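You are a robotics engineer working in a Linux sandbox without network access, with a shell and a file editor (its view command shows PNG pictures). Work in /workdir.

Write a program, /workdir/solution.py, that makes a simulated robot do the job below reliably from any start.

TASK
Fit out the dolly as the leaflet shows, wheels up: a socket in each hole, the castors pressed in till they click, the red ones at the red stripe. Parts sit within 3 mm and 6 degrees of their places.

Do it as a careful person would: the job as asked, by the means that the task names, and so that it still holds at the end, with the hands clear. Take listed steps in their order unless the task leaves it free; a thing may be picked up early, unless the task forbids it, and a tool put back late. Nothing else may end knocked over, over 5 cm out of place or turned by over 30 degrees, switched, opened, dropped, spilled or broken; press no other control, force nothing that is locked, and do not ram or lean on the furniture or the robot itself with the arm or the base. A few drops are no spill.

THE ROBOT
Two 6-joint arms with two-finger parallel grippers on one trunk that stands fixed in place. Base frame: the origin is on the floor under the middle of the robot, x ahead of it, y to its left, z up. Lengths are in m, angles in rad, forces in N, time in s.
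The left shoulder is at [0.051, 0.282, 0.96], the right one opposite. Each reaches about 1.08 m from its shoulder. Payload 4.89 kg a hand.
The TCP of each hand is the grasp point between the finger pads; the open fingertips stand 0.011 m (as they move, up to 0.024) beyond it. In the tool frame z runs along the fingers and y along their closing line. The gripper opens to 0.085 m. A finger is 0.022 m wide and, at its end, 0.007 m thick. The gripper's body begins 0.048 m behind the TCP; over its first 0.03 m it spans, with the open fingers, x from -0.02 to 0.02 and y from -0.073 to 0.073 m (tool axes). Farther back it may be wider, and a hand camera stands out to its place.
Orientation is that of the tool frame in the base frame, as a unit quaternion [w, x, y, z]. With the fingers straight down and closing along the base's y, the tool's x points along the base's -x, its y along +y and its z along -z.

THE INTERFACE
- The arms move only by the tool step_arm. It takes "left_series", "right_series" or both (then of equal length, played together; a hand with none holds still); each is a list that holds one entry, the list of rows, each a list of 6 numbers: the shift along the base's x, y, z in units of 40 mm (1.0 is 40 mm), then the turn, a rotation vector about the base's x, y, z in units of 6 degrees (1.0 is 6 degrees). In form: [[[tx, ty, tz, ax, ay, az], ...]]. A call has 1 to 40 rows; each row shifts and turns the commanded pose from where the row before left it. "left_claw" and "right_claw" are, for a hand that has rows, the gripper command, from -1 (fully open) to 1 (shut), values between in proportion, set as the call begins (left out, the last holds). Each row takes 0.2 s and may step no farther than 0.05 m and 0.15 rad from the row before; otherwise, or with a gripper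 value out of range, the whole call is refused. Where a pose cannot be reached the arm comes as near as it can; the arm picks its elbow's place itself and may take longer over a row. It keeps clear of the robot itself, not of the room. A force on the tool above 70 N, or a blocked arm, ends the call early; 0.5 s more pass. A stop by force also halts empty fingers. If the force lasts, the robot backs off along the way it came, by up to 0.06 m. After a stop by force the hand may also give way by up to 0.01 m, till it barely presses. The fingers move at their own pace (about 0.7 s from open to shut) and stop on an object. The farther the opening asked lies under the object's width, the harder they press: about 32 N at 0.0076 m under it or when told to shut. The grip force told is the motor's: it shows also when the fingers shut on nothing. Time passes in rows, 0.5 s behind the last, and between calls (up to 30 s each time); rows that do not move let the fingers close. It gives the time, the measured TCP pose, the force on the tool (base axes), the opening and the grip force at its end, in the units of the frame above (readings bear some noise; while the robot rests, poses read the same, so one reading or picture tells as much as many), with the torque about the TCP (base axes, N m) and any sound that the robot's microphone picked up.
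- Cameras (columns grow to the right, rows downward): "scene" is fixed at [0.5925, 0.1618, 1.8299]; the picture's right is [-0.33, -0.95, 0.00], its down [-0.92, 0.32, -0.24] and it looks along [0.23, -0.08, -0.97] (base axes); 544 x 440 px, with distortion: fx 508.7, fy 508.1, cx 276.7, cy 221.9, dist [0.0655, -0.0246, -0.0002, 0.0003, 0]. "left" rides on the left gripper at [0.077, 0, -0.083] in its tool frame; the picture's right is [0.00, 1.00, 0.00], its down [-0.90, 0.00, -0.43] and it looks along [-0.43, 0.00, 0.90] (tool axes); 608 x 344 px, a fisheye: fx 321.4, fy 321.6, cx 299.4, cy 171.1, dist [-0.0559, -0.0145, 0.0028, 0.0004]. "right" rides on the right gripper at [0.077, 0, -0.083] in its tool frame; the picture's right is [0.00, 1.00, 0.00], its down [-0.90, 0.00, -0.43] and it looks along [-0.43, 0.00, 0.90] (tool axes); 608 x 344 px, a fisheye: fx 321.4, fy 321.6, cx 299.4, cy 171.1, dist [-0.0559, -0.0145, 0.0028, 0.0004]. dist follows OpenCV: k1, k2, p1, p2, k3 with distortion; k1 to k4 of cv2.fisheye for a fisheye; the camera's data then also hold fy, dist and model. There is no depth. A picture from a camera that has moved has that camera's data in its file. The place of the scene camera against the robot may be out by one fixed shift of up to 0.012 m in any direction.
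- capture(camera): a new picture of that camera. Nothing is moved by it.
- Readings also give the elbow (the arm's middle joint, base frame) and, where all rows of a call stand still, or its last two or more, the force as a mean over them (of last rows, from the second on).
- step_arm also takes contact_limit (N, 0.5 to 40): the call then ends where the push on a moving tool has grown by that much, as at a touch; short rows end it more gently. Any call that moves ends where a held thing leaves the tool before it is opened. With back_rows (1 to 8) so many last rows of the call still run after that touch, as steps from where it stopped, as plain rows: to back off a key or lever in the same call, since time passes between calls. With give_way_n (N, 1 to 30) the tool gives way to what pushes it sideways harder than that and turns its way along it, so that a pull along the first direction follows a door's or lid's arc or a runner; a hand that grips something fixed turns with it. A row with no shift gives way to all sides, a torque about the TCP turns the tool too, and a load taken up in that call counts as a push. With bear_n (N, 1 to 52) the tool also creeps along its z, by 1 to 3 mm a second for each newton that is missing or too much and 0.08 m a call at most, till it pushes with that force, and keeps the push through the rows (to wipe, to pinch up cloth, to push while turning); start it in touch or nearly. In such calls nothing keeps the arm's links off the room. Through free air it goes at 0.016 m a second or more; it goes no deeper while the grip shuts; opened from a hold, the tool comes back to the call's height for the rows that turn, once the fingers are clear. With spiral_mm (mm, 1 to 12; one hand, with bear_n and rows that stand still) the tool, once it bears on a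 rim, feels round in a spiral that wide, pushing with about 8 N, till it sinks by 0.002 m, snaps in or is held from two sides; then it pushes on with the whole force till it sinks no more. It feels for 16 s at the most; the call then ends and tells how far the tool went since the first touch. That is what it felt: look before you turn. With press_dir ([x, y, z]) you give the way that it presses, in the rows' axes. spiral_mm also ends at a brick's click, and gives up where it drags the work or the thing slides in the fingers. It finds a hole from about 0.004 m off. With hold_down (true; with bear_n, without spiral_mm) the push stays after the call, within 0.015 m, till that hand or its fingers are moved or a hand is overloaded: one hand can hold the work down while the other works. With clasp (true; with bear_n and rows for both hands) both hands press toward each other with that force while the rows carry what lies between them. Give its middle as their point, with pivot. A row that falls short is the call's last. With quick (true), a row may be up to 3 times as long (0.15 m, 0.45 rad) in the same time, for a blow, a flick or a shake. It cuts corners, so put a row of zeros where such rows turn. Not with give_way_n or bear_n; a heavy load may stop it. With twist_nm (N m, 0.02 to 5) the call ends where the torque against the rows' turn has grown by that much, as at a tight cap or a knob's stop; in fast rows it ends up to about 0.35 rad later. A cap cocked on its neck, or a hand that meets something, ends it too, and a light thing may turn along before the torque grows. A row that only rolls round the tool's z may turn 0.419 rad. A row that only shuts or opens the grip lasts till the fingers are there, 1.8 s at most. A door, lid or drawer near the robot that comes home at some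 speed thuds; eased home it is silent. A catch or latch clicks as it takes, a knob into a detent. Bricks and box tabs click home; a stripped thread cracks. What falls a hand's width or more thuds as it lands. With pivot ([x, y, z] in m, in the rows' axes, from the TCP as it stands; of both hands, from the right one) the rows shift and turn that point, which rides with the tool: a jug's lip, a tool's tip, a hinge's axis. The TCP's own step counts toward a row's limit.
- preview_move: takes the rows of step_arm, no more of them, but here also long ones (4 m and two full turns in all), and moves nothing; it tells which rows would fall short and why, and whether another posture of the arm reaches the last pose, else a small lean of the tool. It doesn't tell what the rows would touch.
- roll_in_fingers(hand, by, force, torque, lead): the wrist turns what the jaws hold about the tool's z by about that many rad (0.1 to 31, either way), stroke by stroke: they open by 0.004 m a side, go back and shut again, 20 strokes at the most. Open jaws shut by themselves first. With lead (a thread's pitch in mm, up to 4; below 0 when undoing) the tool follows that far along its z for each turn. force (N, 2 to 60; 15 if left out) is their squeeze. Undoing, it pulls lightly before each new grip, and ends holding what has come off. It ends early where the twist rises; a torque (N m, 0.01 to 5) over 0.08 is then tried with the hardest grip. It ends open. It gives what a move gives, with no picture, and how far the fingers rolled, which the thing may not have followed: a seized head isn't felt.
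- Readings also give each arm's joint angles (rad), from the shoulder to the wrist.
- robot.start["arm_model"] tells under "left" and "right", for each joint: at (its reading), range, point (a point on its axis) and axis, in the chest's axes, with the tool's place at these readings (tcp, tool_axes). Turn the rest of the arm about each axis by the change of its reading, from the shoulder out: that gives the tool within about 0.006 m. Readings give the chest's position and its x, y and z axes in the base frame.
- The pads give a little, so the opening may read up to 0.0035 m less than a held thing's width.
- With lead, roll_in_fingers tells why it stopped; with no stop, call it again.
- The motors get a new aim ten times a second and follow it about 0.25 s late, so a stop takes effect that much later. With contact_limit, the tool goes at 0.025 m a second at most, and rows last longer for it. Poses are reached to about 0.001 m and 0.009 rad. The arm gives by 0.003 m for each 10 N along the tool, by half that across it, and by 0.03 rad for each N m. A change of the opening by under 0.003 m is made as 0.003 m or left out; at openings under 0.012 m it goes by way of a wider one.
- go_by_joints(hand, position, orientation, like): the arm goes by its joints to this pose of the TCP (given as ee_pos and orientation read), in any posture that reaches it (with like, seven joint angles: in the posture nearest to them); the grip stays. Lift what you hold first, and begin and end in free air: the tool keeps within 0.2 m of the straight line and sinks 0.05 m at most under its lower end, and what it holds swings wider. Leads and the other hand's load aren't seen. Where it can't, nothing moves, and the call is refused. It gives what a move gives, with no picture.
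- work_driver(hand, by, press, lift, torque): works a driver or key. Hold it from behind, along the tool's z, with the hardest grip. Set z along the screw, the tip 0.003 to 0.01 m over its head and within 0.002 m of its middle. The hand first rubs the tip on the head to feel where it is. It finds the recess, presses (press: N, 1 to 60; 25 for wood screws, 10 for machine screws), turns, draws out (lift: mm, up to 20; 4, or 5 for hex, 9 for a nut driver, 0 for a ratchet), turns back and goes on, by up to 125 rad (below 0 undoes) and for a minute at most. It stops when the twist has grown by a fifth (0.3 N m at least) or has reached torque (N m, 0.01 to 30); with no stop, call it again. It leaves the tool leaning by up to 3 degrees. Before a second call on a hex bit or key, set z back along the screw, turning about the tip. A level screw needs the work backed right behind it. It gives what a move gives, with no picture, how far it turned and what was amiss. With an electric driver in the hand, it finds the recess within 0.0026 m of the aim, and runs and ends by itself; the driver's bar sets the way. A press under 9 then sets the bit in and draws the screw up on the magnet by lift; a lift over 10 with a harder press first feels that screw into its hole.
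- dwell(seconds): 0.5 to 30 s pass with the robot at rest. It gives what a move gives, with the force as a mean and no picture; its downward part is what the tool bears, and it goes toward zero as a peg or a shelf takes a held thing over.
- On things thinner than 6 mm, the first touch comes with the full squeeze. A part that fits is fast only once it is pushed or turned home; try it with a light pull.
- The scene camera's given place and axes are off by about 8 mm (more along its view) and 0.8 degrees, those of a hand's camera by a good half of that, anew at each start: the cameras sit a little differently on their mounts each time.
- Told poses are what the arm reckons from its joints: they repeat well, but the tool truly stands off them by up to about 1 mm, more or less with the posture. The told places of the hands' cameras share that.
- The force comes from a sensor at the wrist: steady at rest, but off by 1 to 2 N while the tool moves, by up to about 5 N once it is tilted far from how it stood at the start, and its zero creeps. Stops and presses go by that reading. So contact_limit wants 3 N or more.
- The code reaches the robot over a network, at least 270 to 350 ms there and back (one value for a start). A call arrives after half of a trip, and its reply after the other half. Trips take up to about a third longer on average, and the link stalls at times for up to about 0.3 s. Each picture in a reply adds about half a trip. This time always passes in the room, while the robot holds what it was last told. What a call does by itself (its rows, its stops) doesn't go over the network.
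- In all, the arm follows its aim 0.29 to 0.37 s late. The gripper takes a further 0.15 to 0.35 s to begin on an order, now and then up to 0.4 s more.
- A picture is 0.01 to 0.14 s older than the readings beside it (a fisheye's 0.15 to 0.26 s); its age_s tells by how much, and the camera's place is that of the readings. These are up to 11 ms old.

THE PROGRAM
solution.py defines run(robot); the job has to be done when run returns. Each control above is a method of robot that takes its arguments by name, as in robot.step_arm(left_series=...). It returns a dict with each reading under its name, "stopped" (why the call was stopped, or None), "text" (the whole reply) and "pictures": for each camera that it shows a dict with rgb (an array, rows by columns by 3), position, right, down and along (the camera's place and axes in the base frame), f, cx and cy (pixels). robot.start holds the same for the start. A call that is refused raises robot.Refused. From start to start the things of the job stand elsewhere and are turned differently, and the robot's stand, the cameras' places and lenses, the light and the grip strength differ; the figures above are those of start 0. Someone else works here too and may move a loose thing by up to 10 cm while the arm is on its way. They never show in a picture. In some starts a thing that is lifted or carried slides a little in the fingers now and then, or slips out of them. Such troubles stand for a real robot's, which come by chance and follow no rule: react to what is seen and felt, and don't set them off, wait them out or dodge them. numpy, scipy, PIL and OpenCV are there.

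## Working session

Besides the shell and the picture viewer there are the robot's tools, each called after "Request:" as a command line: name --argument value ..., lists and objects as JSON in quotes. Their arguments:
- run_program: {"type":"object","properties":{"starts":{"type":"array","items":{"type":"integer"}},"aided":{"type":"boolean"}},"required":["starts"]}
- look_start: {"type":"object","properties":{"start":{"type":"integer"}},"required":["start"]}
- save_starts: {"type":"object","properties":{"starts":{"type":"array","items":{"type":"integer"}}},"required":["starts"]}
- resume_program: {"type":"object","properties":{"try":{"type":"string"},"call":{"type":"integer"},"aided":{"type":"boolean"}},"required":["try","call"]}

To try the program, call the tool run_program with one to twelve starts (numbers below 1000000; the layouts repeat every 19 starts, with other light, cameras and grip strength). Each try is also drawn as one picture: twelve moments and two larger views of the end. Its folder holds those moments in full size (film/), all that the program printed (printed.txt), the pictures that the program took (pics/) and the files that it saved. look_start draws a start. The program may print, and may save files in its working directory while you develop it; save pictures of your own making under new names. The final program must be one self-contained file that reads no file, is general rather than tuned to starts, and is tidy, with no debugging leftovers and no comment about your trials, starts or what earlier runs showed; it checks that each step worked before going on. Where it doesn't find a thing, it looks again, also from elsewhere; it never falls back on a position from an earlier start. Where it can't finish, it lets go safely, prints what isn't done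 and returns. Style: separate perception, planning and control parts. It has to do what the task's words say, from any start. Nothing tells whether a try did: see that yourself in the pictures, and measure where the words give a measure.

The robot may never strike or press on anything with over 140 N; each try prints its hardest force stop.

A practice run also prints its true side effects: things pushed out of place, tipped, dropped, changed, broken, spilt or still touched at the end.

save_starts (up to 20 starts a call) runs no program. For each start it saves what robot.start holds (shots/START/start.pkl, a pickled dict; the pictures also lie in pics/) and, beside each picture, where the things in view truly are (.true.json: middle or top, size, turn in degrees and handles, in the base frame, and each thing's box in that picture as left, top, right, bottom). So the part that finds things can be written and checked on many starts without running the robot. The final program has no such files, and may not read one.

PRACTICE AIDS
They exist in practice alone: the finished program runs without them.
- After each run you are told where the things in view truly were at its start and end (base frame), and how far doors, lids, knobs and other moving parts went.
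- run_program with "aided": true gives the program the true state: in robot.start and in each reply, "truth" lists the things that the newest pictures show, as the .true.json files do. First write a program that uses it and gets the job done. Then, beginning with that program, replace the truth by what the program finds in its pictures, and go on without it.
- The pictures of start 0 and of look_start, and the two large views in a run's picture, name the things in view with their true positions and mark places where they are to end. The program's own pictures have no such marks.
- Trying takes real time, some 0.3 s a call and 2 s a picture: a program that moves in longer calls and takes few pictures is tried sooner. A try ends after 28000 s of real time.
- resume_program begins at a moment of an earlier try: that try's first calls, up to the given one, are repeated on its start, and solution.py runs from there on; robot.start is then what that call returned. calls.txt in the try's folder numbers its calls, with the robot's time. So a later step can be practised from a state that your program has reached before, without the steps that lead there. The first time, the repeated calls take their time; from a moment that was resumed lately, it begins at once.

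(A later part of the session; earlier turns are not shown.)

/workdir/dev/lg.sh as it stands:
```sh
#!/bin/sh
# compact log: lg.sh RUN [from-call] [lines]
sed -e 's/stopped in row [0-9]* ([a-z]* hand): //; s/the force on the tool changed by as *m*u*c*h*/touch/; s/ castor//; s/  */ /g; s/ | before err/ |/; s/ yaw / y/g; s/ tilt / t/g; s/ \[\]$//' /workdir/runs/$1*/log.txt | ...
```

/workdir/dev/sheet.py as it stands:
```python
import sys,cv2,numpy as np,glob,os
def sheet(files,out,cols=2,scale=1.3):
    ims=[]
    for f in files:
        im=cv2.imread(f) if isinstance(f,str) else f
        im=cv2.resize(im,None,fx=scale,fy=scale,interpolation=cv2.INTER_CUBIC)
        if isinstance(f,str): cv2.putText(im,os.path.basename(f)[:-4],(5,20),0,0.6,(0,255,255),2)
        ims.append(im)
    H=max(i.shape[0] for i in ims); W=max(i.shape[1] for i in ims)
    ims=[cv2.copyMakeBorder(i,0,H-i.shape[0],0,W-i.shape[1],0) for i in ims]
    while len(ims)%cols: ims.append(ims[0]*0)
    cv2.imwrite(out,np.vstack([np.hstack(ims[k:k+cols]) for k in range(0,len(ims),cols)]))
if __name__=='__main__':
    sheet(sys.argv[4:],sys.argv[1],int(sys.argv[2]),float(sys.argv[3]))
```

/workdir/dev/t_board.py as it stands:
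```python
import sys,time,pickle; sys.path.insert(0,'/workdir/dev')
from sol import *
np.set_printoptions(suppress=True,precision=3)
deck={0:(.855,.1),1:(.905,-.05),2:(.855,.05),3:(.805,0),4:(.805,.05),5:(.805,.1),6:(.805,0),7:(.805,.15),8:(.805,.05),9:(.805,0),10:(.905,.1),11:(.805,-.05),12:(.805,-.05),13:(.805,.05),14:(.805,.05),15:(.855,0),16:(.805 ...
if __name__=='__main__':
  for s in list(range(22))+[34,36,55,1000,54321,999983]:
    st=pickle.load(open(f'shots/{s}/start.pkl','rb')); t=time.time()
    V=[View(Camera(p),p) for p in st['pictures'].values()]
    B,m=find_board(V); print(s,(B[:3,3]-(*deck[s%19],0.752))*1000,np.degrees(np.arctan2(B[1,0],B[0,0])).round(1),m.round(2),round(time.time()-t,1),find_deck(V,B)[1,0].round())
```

View /workdir/runs/017_start71/film.png

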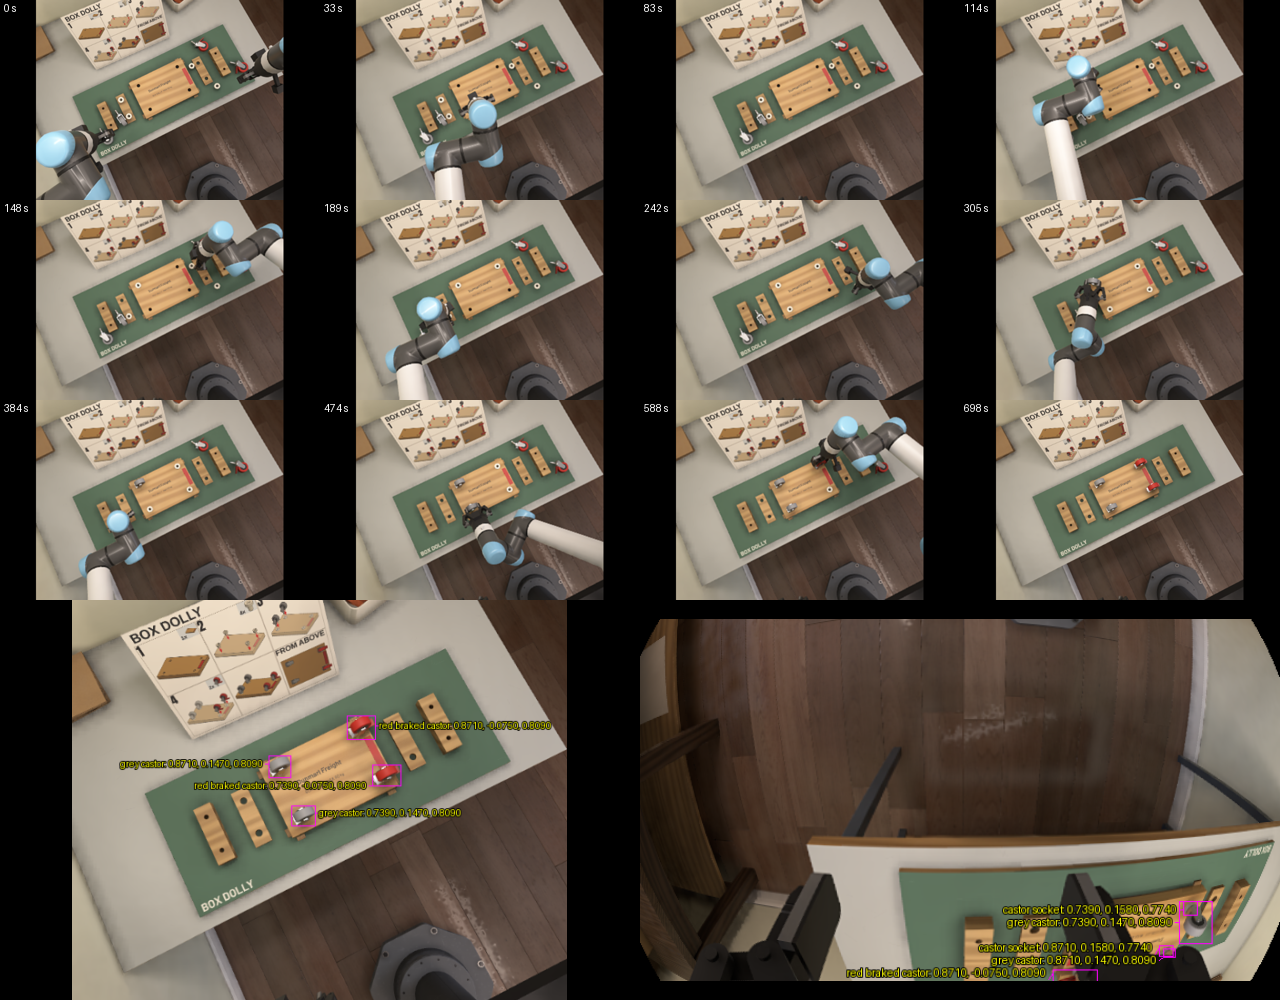

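Request:
run_program --starts '[99,103,111,101,107,105,95,97]' --aided true

```text
start 99: the program ran to its end; ended at 895 s after 317 calls; force stops 0; side effects: none; picture: runs/018_start99/film.png
truly, at the start (base frame, m): castor socket middle [0.845, 0.265, 0.767], turned -90.0 degrees; castor socket middle [0.755, 0.265, 0.767], turned -90.0 degrees; castor socket middle [0.87, -0.206, 0.767], turned -27.0 degrees; castor socket middle [0.698, -0.134, 0.767], turned 82.0 degrees; grey castor middle [0.821, 0.415, 0.768], turned 74.0 degrees; grey castor middle [0.703, 0.336, 0.768], turned -172.0 degrees; red braked castor middle [0.891, -0.298, 0.767], turned 71.0 degrees; red braked castor middle [0.681, -0.263, 0.767], turned 132.0 degrees; dolly deck middle [0.805, 0.05, 0.766], turned -90.0 degrees; green work board middle [0.805, 0.05, 0.761], turned -90.0 degrees
truly, at the end (base frame, m): castor socket middle [0.871, 0.158, 0.774], turned -56.0 degrees; castor socket middle [0.739, 0.158, 0.774], turned -70.0 degrees; castor socket middle [0.871, -0.058, 0.774], turned -46.0 degrees; castor socket middle [0.739, -0.058, 0.774], turned -112.0 degrees; grey castor middle [0.739, 0.147, 0.809], turned -89.0 degrees; grey castor middle [0.871, 0.147, 0.809], turned -89.0 degrees; red braked castor middle [0.871, -0.075, 0.809], turned -89.0 degrees; red braked castor middle [0.739, -0.075, 0.809], turned -89.0 degrees

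moves 15 calls 317 t 895 real 431

start 103: the program ran to its end; ended at 686 s after 259 calls; force stops 0; side effects: none; picture: runs/018_start103/film.png
truly, at the start (base frame, m): castor socket middle [0.845, 0.265, 0.767], turned -90.0 degrees; castor socket middle [0.709, 0.259, 0.767], turned -92.0 degrees; castor socket middle [0.845, -0.165, 0.767], turned -90.0 degrees; castor socket middle [0.775, -0.213, 0.767], turned -179.0 degrees; grey castor middle [0.845, 0.349, 0.801], turned -90.0 degrees; grey castor middle [0.69, 0.347, 0.768], turned 145.0 degrees; red braked castor middle [0.845, -0.289, 0.794], turned 37.0 degrees; red braked castor middle [0.671, -0.231, 0.767], turned 147.0 degrees
truly, at the end (base frame, m): castor socket middle [0.871, 0.158, 0.774], turned 20.0 degrees; castor socket middle [0.739, 0.158, 0.774], turned 135.0 degrees; castor socket middle [0.871, -0.058, 0.774], turned 4.0 degrees; castor socket middle [0.739, -0.058, 0.774], turned -116.0 degrees; grey castor middle [0.871, 0.147, 0.809], turned -89.0 degrees; grey castor middle [0.739, 0.147, 0.809], turned -89.0 degrees; red braked castor middle [0.871, -0.075, 0.809], turned -91.0 degrees; red braked castor middle [0.739, -0.075, 0.809], turned -90.0 degrees

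moves 11 calls 259 t 685 real 338

start 111: the program ran to its end; ended at 716 s after 263 calls; force stops 0; side effects: none; picture: runs/018_start111/film.png
truly, at the start (base frame, m): castor socket middle [0.825, 0.231, 0.767], turned 126.0 degrees; castor socket middle [0.675, 0.273, 0.767], turned 67.0 degrees; castor socket middle [0.873, -0.224, 0.767], turned -40.0 degrees; castor socket middle [0.681, -0.213, 0.767], turned -127.0 degrees; grey castor middle [0.845, 0.349, 0.801], turned -90.0 degrees; grey castor middle [0.667, 0.337, 0.768], turned 116.0 degrees; red braked castor middle [0.848, -0.283, 0.794], turned 56.0 degrees; red braked castor middle [0.75, -0.305, 0.767], turned 27.0 degrees; dolly deck middle [0.805, 0.05, 0.766], turned -90.0 degrees; green work board middle [0.805, 0.05, 0.761], turned -90.0 degrees
truly, at the end (base frame, m): castor socket middle [0.871, 0.158, 0.774], turned 45.0 degrees; castor socket middle [0.739, 0.158, 0.774], turned -21.0 degrees; castor socket middle [0.871, -0.058, 0.774], turned -81.0 degrees; castor socket middle [0.739, -0.058, 0.774], turned -104.0 degrees; grey castor middle [0.872, 0.147, 0.809], turned -89.0 degrees; grey castor middle [0.74, 0.147, 0.809], turned -89.0 degrees; red braked castor middle [0.74, -0.075, 0.809], turned -89.0 degrees; red braked castor middle [0.871, -0.075, 0.809], turned -90.0 degrees
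Looking again: the red castor has left the fingers.
moves 12 calls 263 t 716 real 364

start 101: the program ran to its end; ended at 767 s after 281 calls; force stops 0; side effects: none; picture: runs/018_start101/film.png
truly, at the start (base frame, m): castor socket middle [0.845, 0.215, 0.767], turned -90.0 degrees; castor socket middle [0.747, 0.177, 0.767], turned -131.0 degrees; castor socket middle [0.898, -0.185, 0.767], turned 0.0 degrees; castor socket middle [0.755, -0.215, 0.767], turned -90.0 degrees; grey castor middle [0.78, 0.366, 0.768], turned -131.0 degrees; grey castor middle [0.721, 0.278, 0.768], turned 26.0 degrees; red braked castor middle [0.907, -0.261, 0.767], turned 95.0 degrees; red braked castor middle [0.731, -0.363, 0.767], turned 37.0 degrees; dolly deck middle [0.805, 0.0, 0.766], turned -90.0 degrees; green work board middle [0.805, 0.0, 0.761], turned -90.0 degrees
truly, at the end (base frame, m): castor socket middle [0.871, 0.107, 0.774], turned 45.0 degrees; castor socket middle [0.739, 0.108, 0.774], turned -2.0 degrees; castor socket middle [0.871, -0.109, 0.774], turned 39.0 degrees; castor socket middle [0.739, -0.108, 0.774], turned -26.0 degrees; grey castor middle [0.739, 0.097, 0.809], turned -91.0 degrees; grey castor middle [0.871, 0.096, 0.809], turned -92.0 degrees; red braked castor middle [0.74, -0.125, 0.809], turned -88.0 degrees; red braked castor middle [0.871, -0.126, 0.809], turned -90.0 degrees
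Looking again: the grey castor is not where it was.
moves 14 calls 281 t 767 real 371

start 107: the program ran to its end; ended at 836 s after 288 calls; force stops 0; side effects: none; picture: runs/018_start107/film.png
truly, at the start (base frame, m): castor socket middle [0.845, 0.165, 0.767], turned -90.0 degrees; castor socket middle [0.663, 0.116, 0.767], turned -58.0 degrees; castor socket middle [0.936, -0.281, 0.767], turned -77.0 degrees; castor socket middle [0.738, -0.227, 0.767], turned 142.0 degrees; grey castor middle [0.845, 0.249, 0.801], turned -90.0 degrees; grey castor middle [0.736, 0.2, 0.771], turned -101.0 degrees; red braked castor middle [0.905, -0.353, 0.767], turned 135.0 degrees; red braked castor middle [0.805, -0.432, 0.767], turned 144.0 degrees; dolly deck middle [0.805, -0.05, 0.766], turned -90.0 degrees; green work board middle [0.805, -0.05, 0.761], turned -90.0 degrees
truly, at the end (base frame, m): castor socket middle [0.871, 0.058, 0.774], turned -13.0 degrees; castor socket middle [0.739, -0.158, 0.774], turned -31.0 degrees; castor socket middle [0.739, 0.058, 0.774], turned -104.0 degrees; castor socket middle [0.871, -0.158, 0.774], turned 65.0 degrees; grey castor middle [0.871, 0.047, 0.809], turned -90.0 degrees; grey castor middle [0.739, 0.047, 0.809], turned -90.0 degrees; red braked castor middle [0.739, -0.175, 0.809], turned -90.0 degrees; red braked castor middle [0.871, -0.175, 0.809], turned -90.0 degrees
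Looking again: the fingers met something on their way round the socket.
moves 13 calls 288 t 836 real 410

start 105: the program ran to its end; ended at 779 s after 280 calls; force stops 0; side effects: none; picture: runs/018_start105/film.png
truly, at the start (base frame, m): castor socket middle [0.945, 0.315, 0.767], turned -90.0 degrees; castor socket middle [0.766, 0.254, 0.767], turned 70.0 degrees; castor socket middle [0.855, -0.085, 0.767], turned -28.0 degrees; castor socket middle [0.821, -0.148, 0.767], turned -90.0 degrees; grey castor middle [0.945, 0.399, 0.801], turned -90.0 degrees; grey castor middle [0.774, 0.385, 0.768], turned 75.0 degrees; red braked castor middle [0.949, -0.275, 0.767], turned -135.0 degrees; red braked castor middle [0.762, -0.268, 0.767], turned 7.0 degrees
truly, at the end (base frame, m): castor socket middle [0.971, 0.209, 0.774], turned -133.0 degrees; castor socket middle [0.971, -0.007, 0.774], turned 45.0 degrees; castor socket middle [0.839, -0.007, 0.774], turned 32.0 degrees; grey castor middle [0.971, 0.197, 0.809], turned -90.0 degrees; grey castor middle [0.839, 0.197, 0.809], turned -90.0 degrees; red braked castor middle [0.839, -0.025, 0.809], turned -90.0 degrees; red braked castor middle [0.971, -0.025, 0.809], turned -89.0 degrees
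Looking again: the red castor is not where it was.
moves 13 calls 280 t 779 real 378

start 95: the program ran to its end; ended at 666 s after 248 calls; force stops 0; side effects: none; picture: runs/018_start95/film.png
truly, at the start (base frame, m): castor socket middle [0.895, 0.315, 0.767], turned -90.0 degrees; castor socket middle [0.748, 0.318, 0.767], turned -165.0 degrees; castor socket middle [0.851, -0.152, 0.767], turned 50.0 degrees; castor socket middle [0.762, -0.139, 0.767], turned 12.0 degrees; grey castor middle [0.895, 0.399, 0.801], turned -90.0 degrees; grey castor middle [0.834, 0.474, 0.768], turned -142.0 degrees; red braked castor middle [0.838, -0.28, 0.767], turned -49.0 degrees; red braked castor middle [0.76, -0.308, 0.767], turned -65.0 degrees; dolly deck middle [0.855, 0.1, 0.766], turned -90.0 degrees; green work board middle [0.855, 0.1, 0.761], turned -90.0 degrees
truly, at the end (base frame, m): castor socket middle [0.921, 0.208, 0.774], turned -134.0 degrees; castor socket middle [0.789, 0.208, 0.774], turned -161.0 degrees; castor socket middle [0.922, -0.009, 0.774], turned 143.0 degrees; castor socket middle [0.79, -0.009, 0.774], turned 5.0 degrees; grey castor middle [0.921, 0.196, 0.809], turned -89.0 degrees; grey castor middle [0.79, 0.196, 0.809], turned -89.0 degrees; red braked castor middle [0.79, -0.026, 0.809], turned -90.0 degrees; red braked castor middle [0.922, -0.026, 0.809], turned -89.0 degrees

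moves 11 calls 248 t 666 real 343

start 97: the program ran to its end; ended at 696 s after 253 calls; force stops 0; side effects: none; picture: runs/018_start97/film.png
truly, at the start (base frame, m): castor socket middle [0.895, 0.265, 0.767], turned -90.0 degrees; castor socket middle [0.805, 0.265, 0.767], turned -90.0 degrees; castor socket middle [0.859, -0.213, 0.767], turned -82.0 degrees; castor socket middle [0.748, -0.24, 0.767], turned -150.0 degrees; grey castor middle [0.895, 0.349, 0.801], turned -90.0 degrees; grey castor middle [0.764, 0.411, 0.774], turned -145.0 degrees; red braked castor middle [0.951, -0.298, 0.767], turned -46.0 degrees; red braked castor middle [0.842, -0.337, 0.767], turned -95.0 degrees
truly, at the end (base frame, m): castor socket middle [0.921, 0.158, 0.774], turned -149.0 degrees; castor socket middle [0.789, 0.158, 0.774], turned 19.0 degrees; castor socket middle [0.921, -0.058, 0.774], turned 15.0 degrees; castor socket middle [0.789, -0.058, 0.774], turned 135.0 degrees; grey castor middle [0.921, 0.147, 0.809], turned -90.0 degrees; grey castor middle [0.789, 0.147, 0.809], turned -89.0 degrees; red braked castor middle [0.789, -0.075, 0.809], turned -90.0 degrees; red braked castor middle [0.921, -0.075, 0.809], turned -89.0 degrees
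Looking again: the grey castor is not where it was.
moves 12 calls 253 t 696 real 356
```

```bash
cd /workdir; for s in 111 107; do echo == $s; dev/lg.sh 018_start$s | grep -B8 -A10 "Look" | cut -c1-130 ; done; cat runs/018_start*/log.txt | grep "lowered" | grep -v "calls [12] " | cut -c1-60
```

```text
== 111
 #153 l [0.7409 0.1442 0.8339] F [-3.1, -1.1, 19.0] w 0.0496 None ['heard: snap']
 leave pressed [-108. -66. 37.] lean 0 F [0.5 0.3 0.3]
 still grey 0.9 0.72
 err [ 1.1 -0.6 -1. ] y-1 t0/0 reg [-0.2 0.2 -0.7]
#162 t446 take red [332. 41. 63.] right cost 0.1 w50 lean 10
 still red 1.0 0.71
 err [ 0.1 -1.1 -0.1] y-0 t12/12 reg [ 0.3 -0.4 0. ]
 #168 r [ 0.8455 -0.2821 0.8662] F [-0.6, -0.2, -1.5] w 0.038 the held thing left the tool; the comm
Looking again: the red has left the fingers.
 still red 0.3 0.76
 still socket 0.9 0.88
 still socket 0.8 0.83
 red [0.396 0.064 0.032] [0.72 0.5 ]
#176 t489 take red [375. -50. 15.] right cost 2.2 w50 lean 30
 still red 1.0 0.73
 err [ 0. -0.8 -0.1] y-0 t91/91 reg [ 0.4 -0.2 0.5]
 held 2.1 0.66
 slid 2.1 [0.67 0.67 0.67 0.67 0.67 0.65]
 err [ 0.4 -0.5 -0. ] y0 t92/91 | [ 0.7 -0.1 -0.8] y-0 t91/91
== 107
 lowered True calls 1 left -1.1 [ 0.2 -0.6]
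 leave hole [108. 66. 28.] lean 0 F [-0.2 -0.6 2.4]
 still socket 0.5 0.72
 err [ 0.3 -0.5 -0.6] y0 t0/0 reg [ 0.3 -0.6 -0.4]
#59 t188 take socket [-166. -142. 26.] left cost 0.8 w28 lean 0
 still socket 0.4 0.67
 err [ 0.5 -0.4 -0.1] y0 t0/0 reg [ 0.4 0.5 -0.1]
 #63 l [0.6637 0.1153 0.8048] F [-0.6, 0.8, 1.2] w 0.0403 touch
Looking again: the fingers met something on their way round the socket.
 still grey 1.1 0.71
 still grey 2.4 0.59
 still socket 1.5 0.05
 still socket 1.6 0.74
 socket [-0.14 -0.128 -0. ] [0.47 0.89]
 socket [-0.34 -0.152 -0. ] [0.64 0.68]
 socket [-0.396 -0.152 -0. ] [0.58 0.64]
 socket [-0.14 -0.144 0.04 ] [0.55 0.84]
 socket [-0.316 -0.16 0.024] [0.57 0.53]
 socket [-0.26 -0.064 0.032] [ 0.55 -0.08]
    lowered True calls 4 left 0.4 [-0.2  0. ]
    lowered True calls 4 left 3.0 [-0.2 -0.7]
    lowered True calls 3 left 2.1 [0.1 0.6]
```

Request:
run_program --starts '[98,100,102,104,108,112,113]' --aided true

```text
start 98: the program ran to its end; ended at 1000 s after 295 calls; force stops 0; side effects: none; picture: runs/019_start98/film.png
truly, at the start (base frame, m): castor socket middle [0.845, 0.215, 0.767], turned -90.0 degrees; castor socket middle [0.716, 0.195, 0.767], turned 109.0 degrees; castor socket middle [0.836, -0.252, 0.767], turned 58.0 degrees; castor socket middle [0.701, -0.254, 0.767], turned -18.0 degrees; grey castor middle [0.845, 0.299, 0.801], turned -90.0 degrees; grey castor middle [0.765, 0.354, 0.768], turned -115.0 degrees; red braked castor middle [0.949, -0.31, 0.767], turned -34.0 degrees; red braked castor middle [0.789, -0.383, 0.767], turned -174.0 degrees
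truly, at the end (base frame, m): castor socket middle [0.871, 0.107, 0.774], turned 4.0 degrees; castor socket middle [0.739, 0.107, 0.774], turned 113.0 degrees; castor socket middle [0.836, -0.252, 0.767], turned 58.0 degrees; castor socket middle [0.871, -0.109, 0.774], turned -72.0 degrees; grey castor middle [0.845, 0.299, 0.801], turned -90.0 degrees; grey castor middle [0.765, 0.354, 0.768], turned -115.0 degrees; red braked castor middle [0.949, -0.31, 0.767], turned -34.0 degrees; red braked castor middle [0.789, -0.383, 0.767], turned -174.0 degrees
Looking again: the socket is not where it was.
Searching the whole bench: a socket is not to be seen.
Searching the whole bench: a socket is not to be seen.
Searching the whole bench: a socket is not to be seen.
Stopping: a socket is not to be seen.
Not done: socket 4 of 4.
Not done: grey castor 1 of 2.
Not done: grey castor 2 of 2.
Not done: red castor 1 of 2.
Not done: red castor 2 of 2.
moves 4 calls 295 t 1000 real 507

start 100: the program ran to its end; ended at 691 s after 257 calls; force stops 0; side effects: none; picture: runs/019_start100/film.png
truly, at the start (base frame, m): castor socket middle [0.845, 0.315, 0.767], turned -90.0 degrees; castor socket middle [0.673, 0.292, 0.767], turned -46.0 degrees; castor socket middle [0.895, -0.119, 0.767], turned 28.0 degrees; castor socket middle [0.828, -0.148, 0.767], turned 107.0 degrees; grey castor middle [0.845, 0.399, 0.801], turned -90.0 degrees; grey castor middle [0.726, 0.352, 0.768], turned -115.0 degrees; red braked castor middle [0.899, -0.292, 0.767], turned -147.0 degrees; red braked castor middle [0.723, -0.29, 0.767], turned 12.0 degrees; dolly deck middle [0.805, 0.1, 0.766], turned -90.0 degrees
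truly, at the end (base frame, m): castor socket middle [0.871, 0.208, 0.774], turned 13.0 degrees; castor socket middle [0.739, 0.208, 0.774], turned -105.0 degrees; castor socket middle [0.87, -0.009, 0.774], turned 45.0 degrees; castor socket middle [0.739, -0.008, 0.774], turned -129.0 degrees; grey castor middle [0.871, 0.197, 0.809], turned -90.0 degrees; grey castor middle [0.739, 0.197, 0.809], turned -90.0 degrees; red braked castor middle [0.871, -0.025, 0.809], turned -91.0 degrees; red braked castor middle [0.739, -0.025, 0.809], turned -88.0 degrees

moves 11 calls 257 t 691 real 327

start 102: the program ran to its end; ended at 642 s after 240 calls; force stops 0; side effects: none; picture: runs/019_start102/film.png
truly, at the start (base frame, m): castor socket middle [0.845, 0.365, 0.767], turned -90.0 degrees; castor socket middle [0.672, 0.283, 0.767], turned 125.0 degrees; castor socket middle [0.919, -0.067, 0.767], turned 147.0 degrees; castor socket middle [0.736, -0.033, 0.767], turned 158.0 degrees; grey castor middle [0.845, 0.449, 0.801], turned -90.0 degrees; grey castor middle [0.682, 0.442, 0.768], turned -73.0 degrees; red braked castor middle [0.938, -0.162, 0.767], turned -96.0 degrees; red braked castor middle [0.765, -0.233, 0.767], turned 159.0 degrees
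truly, at the end (base frame, m): castor socket middle [0.871, 0.258, 0.774], turned 164.0 degrees; castor socket middle [0.739, 0.258, 0.774], turned -179.0 degrees; castor socket middle [0.738, 0.041, 0.774], turned 159.0 degrees; castor socket middle [0.871, 0.042, 0.774], turned -133.0 degrees; grey castor middle [0.871, 0.246, 0.809], turned -90.0 degrees; grey castor middle [0.739, 0.247, 0.809], turned -90.0 degrees; red braked castor middle [0.739, 0.025, 0.809], turned -91.0 degrees; red braked castor middle [0.871, 0.024, 0.809], turned -89.0 degrees

moves 10 calls 240 t 642 real 304

start 104: the program ran to its end; ended at 649 s after 237 calls; force stops 0; side effects: none; picture: runs/019_start104/film.png
truly, at the start (base frame, m): castor socket middle [0.845, 0.215, 0.767], turned -90.0 degrees; castor socket middle [0.656, 0.165, 0.767], turned 171.0 degrees; castor socket middle [0.908, -0.298, 0.767], turned 101.0 degrees; castor socket middle [0.762, -0.274, 0.767], turned 53.0 degrees; grey castor middle [0.845, 0.299, 0.801], turned -90.0 degrees; grey castor middle [0.755, 0.299, 0.801], turned -90.0 degrees; red braked castor middle [0.897, -0.354, 0.767], turned 58.0 degrees; red braked castor middle [0.766, -0.398, 0.767], turned 16.0 degrees
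truly, at the end (base frame, m): castor socket middle [0.871, 0.108, 0.774], turned -119.0 degrees; castor socket middle [0.739, 0.108, 0.774], turned 37.0 degrees; castor socket middle [0.871, -0.109, 0.774], turned 158.0 degrees; castor socket middle [0.739, -0.108, 0.774], turned -133.0 degrees; grey castor middle [0.871, 0.096, 0.809], turned -90.0 degrees; grey castor middle [0.739, 0.097, 0.809], turned -89.0 degrees; red braked castor middle [0.739, -0.125, 0.809], turned -90.0 degrees; red braked castor middle [0.871, -0.126, 0.809], turned -90.0 degrees

moves 10 calls 237 t 649 real 323

start 108: the program ran to its end; ended at 819 s after 299 calls; force stops 0; side effects: none; picture: runs/019_start108/film.png
truly, at the start (base frame, m): castor socket middle [0.818, 0.233, 0.767], turned -142.0 degrees; castor socket middle [0.699, 0.232, 0.767], turned -54.0 degrees; castor socket middle [0.79, -0.212, 0.767], turned 5.0 degrees; castor socket middle [0.705, -0.215, 0.767], turned -95.0 degrees; grey castor middle [0.845, 0.349, 0.801], turned -90.0 degrees; grey castor middle [0.696, 0.409, 0.768], turned 139.0 degrees; red braked castor middle [0.894, -0.337, 0.767], turned 102.0 degrees; red braked castor middle [0.725, -0.349, 0.767], turned -129.0 degrees; dolly deck middle [0.805, 0.05, 0.766], turned -90.0 degrees; green work board middle [0.805, 0.05, 0.761], turned -90.0 degrees
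truly, at the end (base frame, m): castor socket middle [0.871, 0.158, 0.774], turned 57.0 degrees; castor socket middle [0.739, 0.158, 0.774], turned 49.0 degrees; castor socket middle [0.739, -0.058, 0.774], turned -125.0 degrees; castor socket middle [0.871, -0.058, 0.774], turned -171.0 degrees; grey castor middle [0.871, 0.147, 0.809], turned -89.0 degrees; grey castor middle [0.739, 0.147, 0.809], turned -90.0 degrees; red braked castor middle [0.74, -0.075, 0.809], turned -88.0 degrees; red braked castor middle [0.871, -0.075, 0.809], turned -90.0 degrees
Looking again: the fingers did not shut on the socket as they should.
Looking again: the grey castor is not where it was.
moves 14 calls 299 t 819 real 386

start 112: the program ran to its end; ended at 737 s after 272 calls; force stops 0; side effects: none; picture: runs/019_start112/film.png
truly, at the start (base frame, m): castor socket middle [0.845, 0.365, 0.767], turned -90.0 degrees; castor socket middle [0.745, 0.331, 0.767], turned 33.0 degrees; castor socket middle [0.814, -0.098, 0.767], turned -172.0 degrees; castor socket middle [0.714, -0.078, 0.767], turned 83.0 degrees; grey castor middle [0.845, 0.449, 0.801], turned -90.0 degrees; grey castor middle [0.699, 0.432, 0.768], turned 20.0 degrees; red braked castor middle [0.907, -0.18, 0.767], turned 98.0 degrees; red braked castor middle [0.726, -0.217, 0.767], turned 80.0 degrees; dolly deck middle [0.805, 0.15, 0.766], turned -90.0 degrees
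truly, at the end (base frame, m): castor socket middle [0.87, 0.257, 0.774], turned 164.0 degrees; castor socket middle [0.738, 0.257, 0.774], turned -75.0 degrees; castor socket middle [0.87, 0.041, 0.774], turned -164.0 degrees; castor socket middle [0.738, 0.041, 0.774], turned -43.0 degrees; grey castor middle [0.871, 0.246, 0.809], turned -90.0 degrees; grey castor middle [0.739, 0.246, 0.809], turned -89.0 degrees; red braked castor middle [0.739, 0.024, 0.809], turned -90.0 degrees; red braked castor middle [0.871, 0.024, 0.809], turned -89.0 degrees
Looking again: the red castor is not where it was.
moves 13 calls 272 t 737 real 346

start 113: the program ran to its end; ended at 839 s after 310 calls; force stops 0; side effects: none; picture: runs/019_start113/film.png
truly, at the start (base frame, m): castor socket middle [0.845, 0.265, 0.767], turned -90.0 degrees; castor socket middle [0.662, 0.25, 0.767], turned 180.0 degrees; castor socket middle [0.897, -0.233, 0.767], turned 70.0 degrees; castor socket middle [0.76, -0.207, 0.767], turned 93.0 degrees; grey castor middle [0.845, 0.349, 0.801], turned -90.0 degrees; grey castor middle [0.696, 0.334, 0.768], turned 165.0 degrees; red braked castor middle [0.764, -0.313, 0.767], turned 144.0 degrees; red braked castor middle [0.677, -0.285, 0.767], turned 128.0 degrees; dolly deck middle [0.805, 0.05, 0.766], turned -90.0 degrees
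truly, at the end (base frame, m): castor socket middle [0.871, 0.158, 0.774], turned 58.0 degrees; castor socket middle [0.739, 0.158, 0.774], turned -75.0 degrees; castor socket middle [0.739, -0.058, 0.774], turned 15.0 degrees; castor socket middle [0.871, -0.059, 0.774], turned -163.0 degrees; grey castor middle [0.871, 0.147, 0.809], turned -90.0 degrees; grey castor middle [0.739, 0.147, 0.809], turned -90.0 degrees; red braked castor middle [0.871, -0.075, 0.809], turned -90.0 degrees; red braked castor middle [0.739, -0.075, 0.809], turned -89.0 degrees
Looking again: the fingers did not shut on the socket as they should.
Looking again: the red castor has left the fingers.
moves 14 calls 310 t 839 real 381
```

```bash
cd /workdir; dev/lg.sh 019_start98 | grep -v "^ held\|^ err\|touch" | head -90; ls runs/019_start98/pics | head -20
```

```text
 red [0.332 0.12 0.016] [0.64 0.52]
 red [ 0.364 -0.032 0.016] [0.61 0.54]
 grey [-0.364 -0.064 0.016] [0.76 0.87]
 grey [-0.3 0.04 0.08] [0.63 0.6 ]
 socket [-0.196 -0.088 0.024] [0.77 0.83]
 socket [-0.212 0.04 0.024] [0.75 0.78]
 socket [ 0.252 -0.104 0.024] [0.61 0.68]
 socket [0.252 0.032 0.024] [0.54 0.39]
 socket [-0.404 -0.152 0. ] [0.54 0.44]
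 socket [-0.34 -0.152 0. ] [0.48 0.47]
 socket [0.172 0.224 0.016] [0.17 0.37]
 socket [0.292 0.192 0.032] [0. 0.53]
 socket [0.292 0.216 0.008] [0.03 0.52]
 still red 0.5 0.63
 still red 1.2 0.61
 still grey 0.0 0.76
 still grey 0.2 0.63
 still socket 0.4 0.76
 still socket 0.6 0.74
 still socket 1.2 0.61
 socket [0.252 0.032 0.024] [0.54 0.38]
 socket [-0.404 -0.152 0. ] [0.51 0.45]
 socket [0.292 0.2 0.024] [0. 0.5]
 socket [-0.34 -0.152 0. ] [0.61 0.36]
 socket [0.276 0.224 0. ] [0. 0.51]
 socket [0.3 0.176 0.048] [0.01 0.51]
 still red 0.0 0.63
 still red 0.1 0.61
 still grey 0.2 0.76
 still grey 0.5 0.64
 still socket 0.2 0.78
 still socket 0.6 0.77
 still socket 1.2 0.62
 socket [0.252 0.032 0.024] [0.54 0.39]
 socket [-0.028 0.224 0.032] [0.32 0.57]
 socket [-0.34 -0.152 0. ] [0.55 0.39]
 socket [-0.404 -0.152 0. ] [0.52 0.38]
 socket [0.292 0.2 0.024] [0. 0.49]
 socket [0.276 0.224 0. ] [0. 0.52]
#48 t165 take socket [-215. 40. 26.] left cost 0.9 w28 lean 10
 still socket 0.3 0.73
 lowered True calls 1 left -2.0 [ 0.1 -0.2]
 leave hole [-108. 66. 28.] lean 10 F [0.3 0.1 0.2]
 still socket 0.3 0.67
#66 t238 take socket [ 254. -104. 26.] right cost 0.9 w28 lean 10
 still socket 0.2 0.46
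Looking again: the socket is not where it was.
 still red 0.9 0.58
 still red 3.2 0.71
 socket [ 0.252 -0.112 0.024] [0.58 0.66]
 socket [0.252 0.024 0.024] [0.57 0.33]
 socket [0.252 0.048 0. ] [0.35 0.35]
 socket [0.292 0.168 0.032] [0.13 0.3 ]
 socket [0.3 0.192 0.024] [0.2 0.32]
 socket [ 0.404 -0.04 0.08 ] [0. 0.]
 socket [0.308 0.216 0.008] [0.03 0.33]
 still red 0.6 0.61
 still red 2.3 0.62
 still socket 1.6 0.58
 socket [0.252 0.032 0.024] [0.52 0.36]
 socket [0.3 0.192 0.024] [0. 0.43]
 socket [0.3 0.216 0.008] [0. 0.46]
 socket [0.3 0.168 0.048] [0. 0.44]
 socket [0.324 0.208 0.016] [0. 0.45]
 socket [0.276 0.208 0.016] [0. 0.48]
 still red 0.1 0.61
 still red 0.1 0.62
 still grey 0.3 0.75
 still grey 0.3 0.62
 still socket 0.2 0.76
 still socket 0.5 0.84
 still socket 1.5 0.59
 socket [0.252 0.032 0.024] [0.56 0.38]
 socket [-0.404 -0.152 0. ] [0.58 0.6 ]
 socket [-0.34 -0.152 0. ] [0.52 0.37]
 socket [0.3 0.192 0.024] [0. 0.48]
 socket [0.3 0.216 0.008] [0. 0.44]
 socket [-0.292 -0.152 0. ] [0.47 0.65]
 still red 0.3 0.61
 still red 0.9 0.61
 still grey 0.0 0.75
 still grey 0.5 0.62
 still socket 0.2 0.76
 still socket 0.5 0.83
 still socket 1.5 0.6
 socket [0.252 0.032 0.024] [0.55 0.39]
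 socket [-0.404 -0.152 0. ] [0.59 0.5 ]
 socket [0.3 0.2 0.024] [0. 0.37]
 socket [-0.34 -0.152 0. ] [0.49 0.42]
 socket [0.292 0.224 0.008] [0. 0.49]
000_left.json
000_left.png
000_right.json
000_right.png
000_scene.json
000_scene.png
005_left.json
005_left.png
008_left.json
008_left.png
010_left.json
010_left.png
013_left.json
013_left.png
015_left.json
015_left.png
020_right.json
020_right.png
022_right.json
022_right.png
```

```bash
cd /workdir; cat dev/t_shots.py; ls runs/019_start98/pics | grep png | tr '\n' ' '; python - <<'E'
import cv2,numpy as np,glob
fs=[f for f in sorted(glob.glob('/workdir/runs/019_start98/pics/*_right.png'))][1:7]
ims=[cv2.imread(f) for f in fs]
cv2.imwrite('/workdir/v/a.png',np.vstack([np.hstack(ims[i:i+2]) for i in (0,2,4)]))
E
```

```text
import sys,pickle,glob; sys.path.insert(0,'/workdir/dev')
from t_col import *
K={k.name:k for k in NAMED.values()}
def loadshots(run):
    d=pickle.load(open(glob.glob('/workdir/runs/%s*/shots.pkl'%run)[0],'rb')); cams={}
    for h,c in d['cams'].items(): cams[h]=Camera.__new__(Camera); cams[h].__dict__.update(c)
    for s in d['shots']:
        v=View.__new__(View); v.camera,v.tool,v.told,v.millimetres,v.rgb=cams[s['side']],s['tool'],s['tool'],s['mm'],s['rgb']
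        s['view']=v; s['kind']=K[s['kind']]; S=Scene(d['board'],d['deck']); S.parts=[Part(K[n],p) for n,p in s['parts']]; s['scene']=S
    return d['shots']
def tile(s,pose=None,scale=1.0):
    pose=pose if pose is not None else s['before'] if s['after'] is None else s['after']
    im=draw(s['view'],[(s['kind'].shape,pose)],1.5*scale,s['scene'].screens())[:,int(190*scale):int(720*scale)].copy()
    cv2.putText(im,'%s %d'%(s['tag'],s['call']),(5,20),0,0.7,(0,255,255),2); return im
if __name__=='__main__':
    sh=loadshots(sys.argv[1]); want=[int(a) for a in sys.argv[2:]]
    print([(s['tag'][0],s['call']) for s in sh] if not want else '')
    if want: sheet([tile(min(sh,key=lambda s:abs(s['call']-w)),None,0.8) for w in want],'/workdir/v/a.png',4,1)
000_left.png 000_right.png 000_scene.png 005_left.png 008_left.png 010_left.png 013_left.png 015_left.png 020_right.png 022_right.png 025_right.png 028_right.png 030_right.png 034_right.png 036_right.png 040_right.png 042_right.png 045_right.png 048_right.png 052_left.png 055_left.png 057_left.png 060_left.png 063_left.png 065_left.png 068_left.png 075_left.png 080_left.png 086_left.png 090_right.png 094_right.png 096_right.png 098_right.png 101_right.png 103_right.png 105_right.png 108_right.png 110_right.png 115_left.png 117_left.png 119_left.png 122_left.png 124_left.png 128_right.png 130_right.png 132_right.png 135_right.png 137_right.png 139_right.png 143_left.png 145_left.png 147_left.png 149_left.png 152_left.png 154_left.png 158_right.png 164_right.png 168_right.png 173_right.png 177_left.png 183_left.png 186_left.png 192_left.png 195_left.png 197_left.png 199_left.png 202_left.png 204_left.png 206_left.png 208_left.png 210_left.png 212_left.png 215_left.png 217_left.png 221_right.png 223_right.png 225_right.png 228_right.png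 230_right.png 232_right.png 234_right.png 236_right.png 238_right.png 240_right.png 243_right.png 245_right.png 247_right.png 250_right.png 252_right.png 254_right.png 256_right.png 258_right.png 260_right.png 262_right.png 265_right.png 267_right.png 270_left.png 272_left.png 274_left.png 276_left.png 279_left.png 281_left.png 283_left.png 285_left.png 287_left.png 289_left.png 291_left.png 294_left.png 296_left.png 298_left.png 300_left.png 302_left.png 304_left.png 306_left.png 308_left.png 310_left.png 313_left.png 315_left.png 318_right.png 320_right.png 322_right.png 324_right.png 326_right.png 328_right.png 331_right.png 333_right.png 335_right.png 337_right.png 339_right.png 
```

View /workdir/v/a.png

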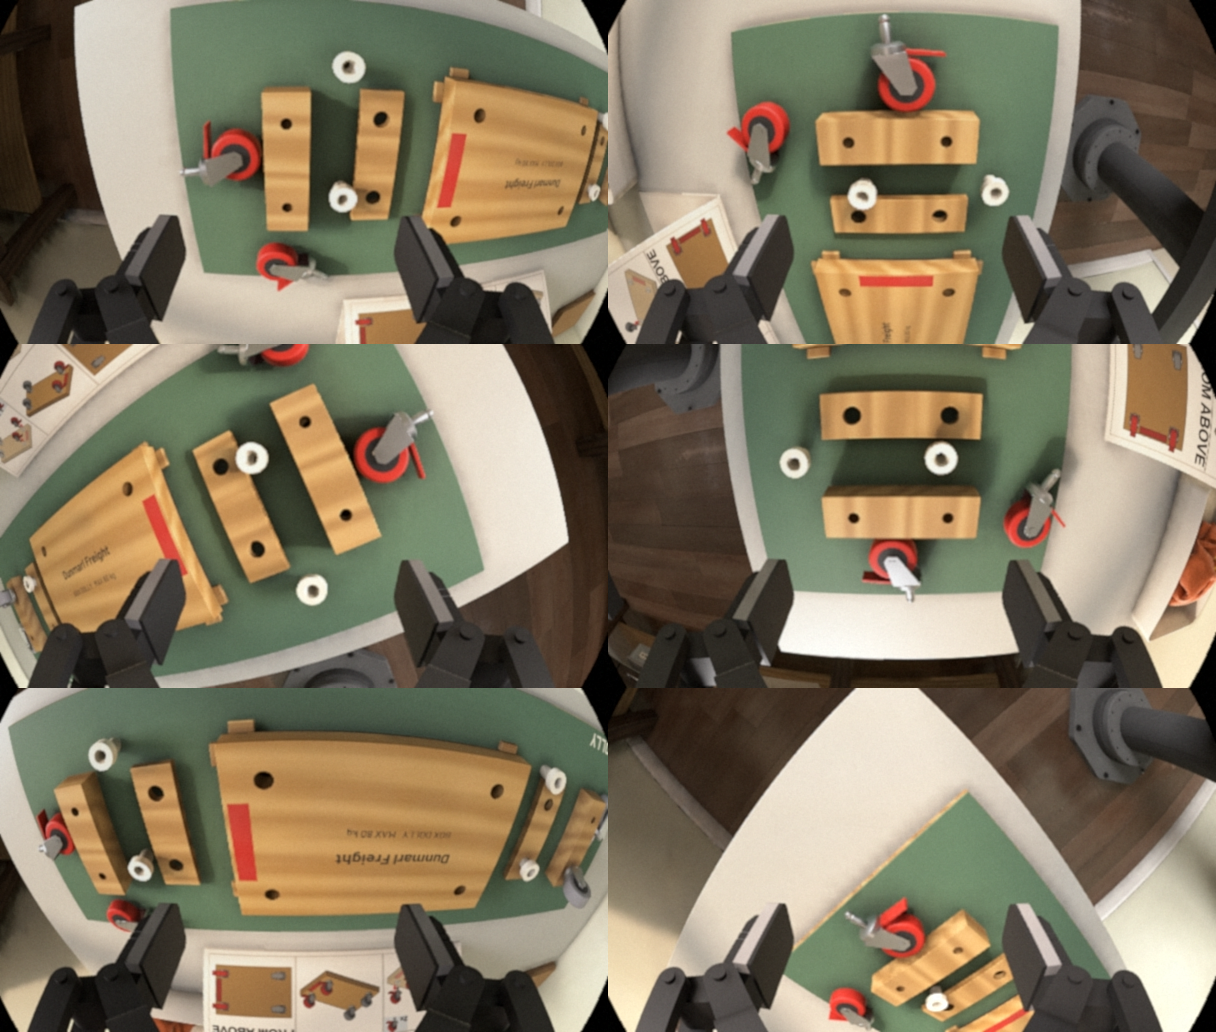

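```bash
cd /workdir/dev; cat t_cal.py | head -40; cat ../runs/019_start98/pics/020_right.json | tr -d ' \n' | cut -c1-700; echo; head -c 600 ../runs/019_start98/calls.txt
```

```text
import sys,time,pickle,glob; sys.path.insert(0,'/workdir/dev')
from sol import *
from t_board import deck as DECKS
from sheet import sheet
np.set_printoptions(suppress=True,precision=2,linewidth=170)
def load(f):
    d=pickle.load(open(f,'rb')); s=int(f.split('start')[1].split('/')[0])
    cams={k:Camera(p) for k,p in d['start']['pictures'].items()}
    V=[View(cams[e['side']],e['picture'],e['place'],e['opening']) for e in d['views']]
    T={}
    for e in d['views']:
        for t in e['truth']: T[t['name'],tuple(np.round(t['centre'],2))]=t
    return s,d,cams,V,list(T.values())
def draw(v,items,scale=2,screens=()):
    im=cv2.resize(v.rgb[:,:,::-1],None,fx=scale,fy=scale,interpolation=cv2.INTER_CUBIC)
    for shape,pose in items:
        i=v.shown_edges(shape,pose,screens)
        for u in (v.pixels(moved(pose,shape.edge_points[i]))+.5)*scale-.5: cv2.circle(im,tuple(np.round(u).astype(int)),1,(255,255,0),-1)
    return im
if __name__=='__main__':
  for f in sorted(glob.glob('/workdir/runs/*/survey.pkl')):
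    s,d,cams,V,T=load(f); t=time.time()
    B,m=find_board(V); B0=B; D=find_deck(V,B); B,D,q=calibrate(V,B,D)
    o=np.array((*DECKS[s%19],0.752))
    print(s,(B0[:3,3]-o)*1000,(B[:3,3]-o)*1000,(D[:3,3]-o)*1000,np.degrees(np.arctan2(B[1,0],B[0,0])).round(2),q.round(2),round(time.time()-t,1),
      [np.r_[(inverse(CAMERA_MOUNT)@cams[h].mount)[:3,3],turn_between(CAMERA_MOUNT,cams[h].mount)]*1000 for h in ('left','right')],np.round(max(length(v.tool[:3,3]-v.told[:3,3]) for v in V)*1000,1))
    pickle.dump(dict(B=B,D=D,mounts={h:c.mount for h,c in cams.items()},tools=[v.tool for v in V]),open(f.replace('survey','cal'),'wb'))
    if s==72: sheet([draw(v,[(BOARD,B),(DECK,D),(pad_shape(v.millimetres),v.tool)],1.5,[(BOARD,B),(DECK,D)]) for v in V[:3]+V[7:]],'/workdir/v/a.png',2,1)
{"position":[0.6641,-0.3033,1.0609],"right":[0.0022,1.0,-0.0004],"down":[0.9026,-0.0019,0.4304],"along":[0.4304,-0.0013,-0.9026],"f":321.4,"cx":299.4,"cy":171.1,"fy":321.6,"dist":[-0.0559,-0.0145,0.0028,0.0004],"model":"fisheye","age_s":0.207}

1 3.1 s step_arm
2 6.0 s step_arm
3 9.9 s step_arm
4 10.3 s capture
5 14.7 s step_arm
6 15.1 s capture
7 18.9 s step_arm
8 19.4 s capture
9 28.1 s step_arm
10 28.6 s capture
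11 33.0 s step_arm
12 33.5 s capture
13 37.7 s step_arm
14 41.4 s step_arm
15 41.8 s capture
16 46.2 s step_arm
17 46.7 s capture
18 50.5 s step_arm
19 51.0 s capture
20 59.6 s step_arm
21 60.1 s capture
22 64.5 s step_arm
23 64.9 s capture
24 86.3 s step_arm
25 86.8 s capture
26 91.2 s step_arm
27 91.7 s capture
28 98.6 s step_arm
29 99.1 s capture
30 103.2 s step_arm
31 103.5 s capture
32 108.8 s step_arm
33 109.2 s capt
```

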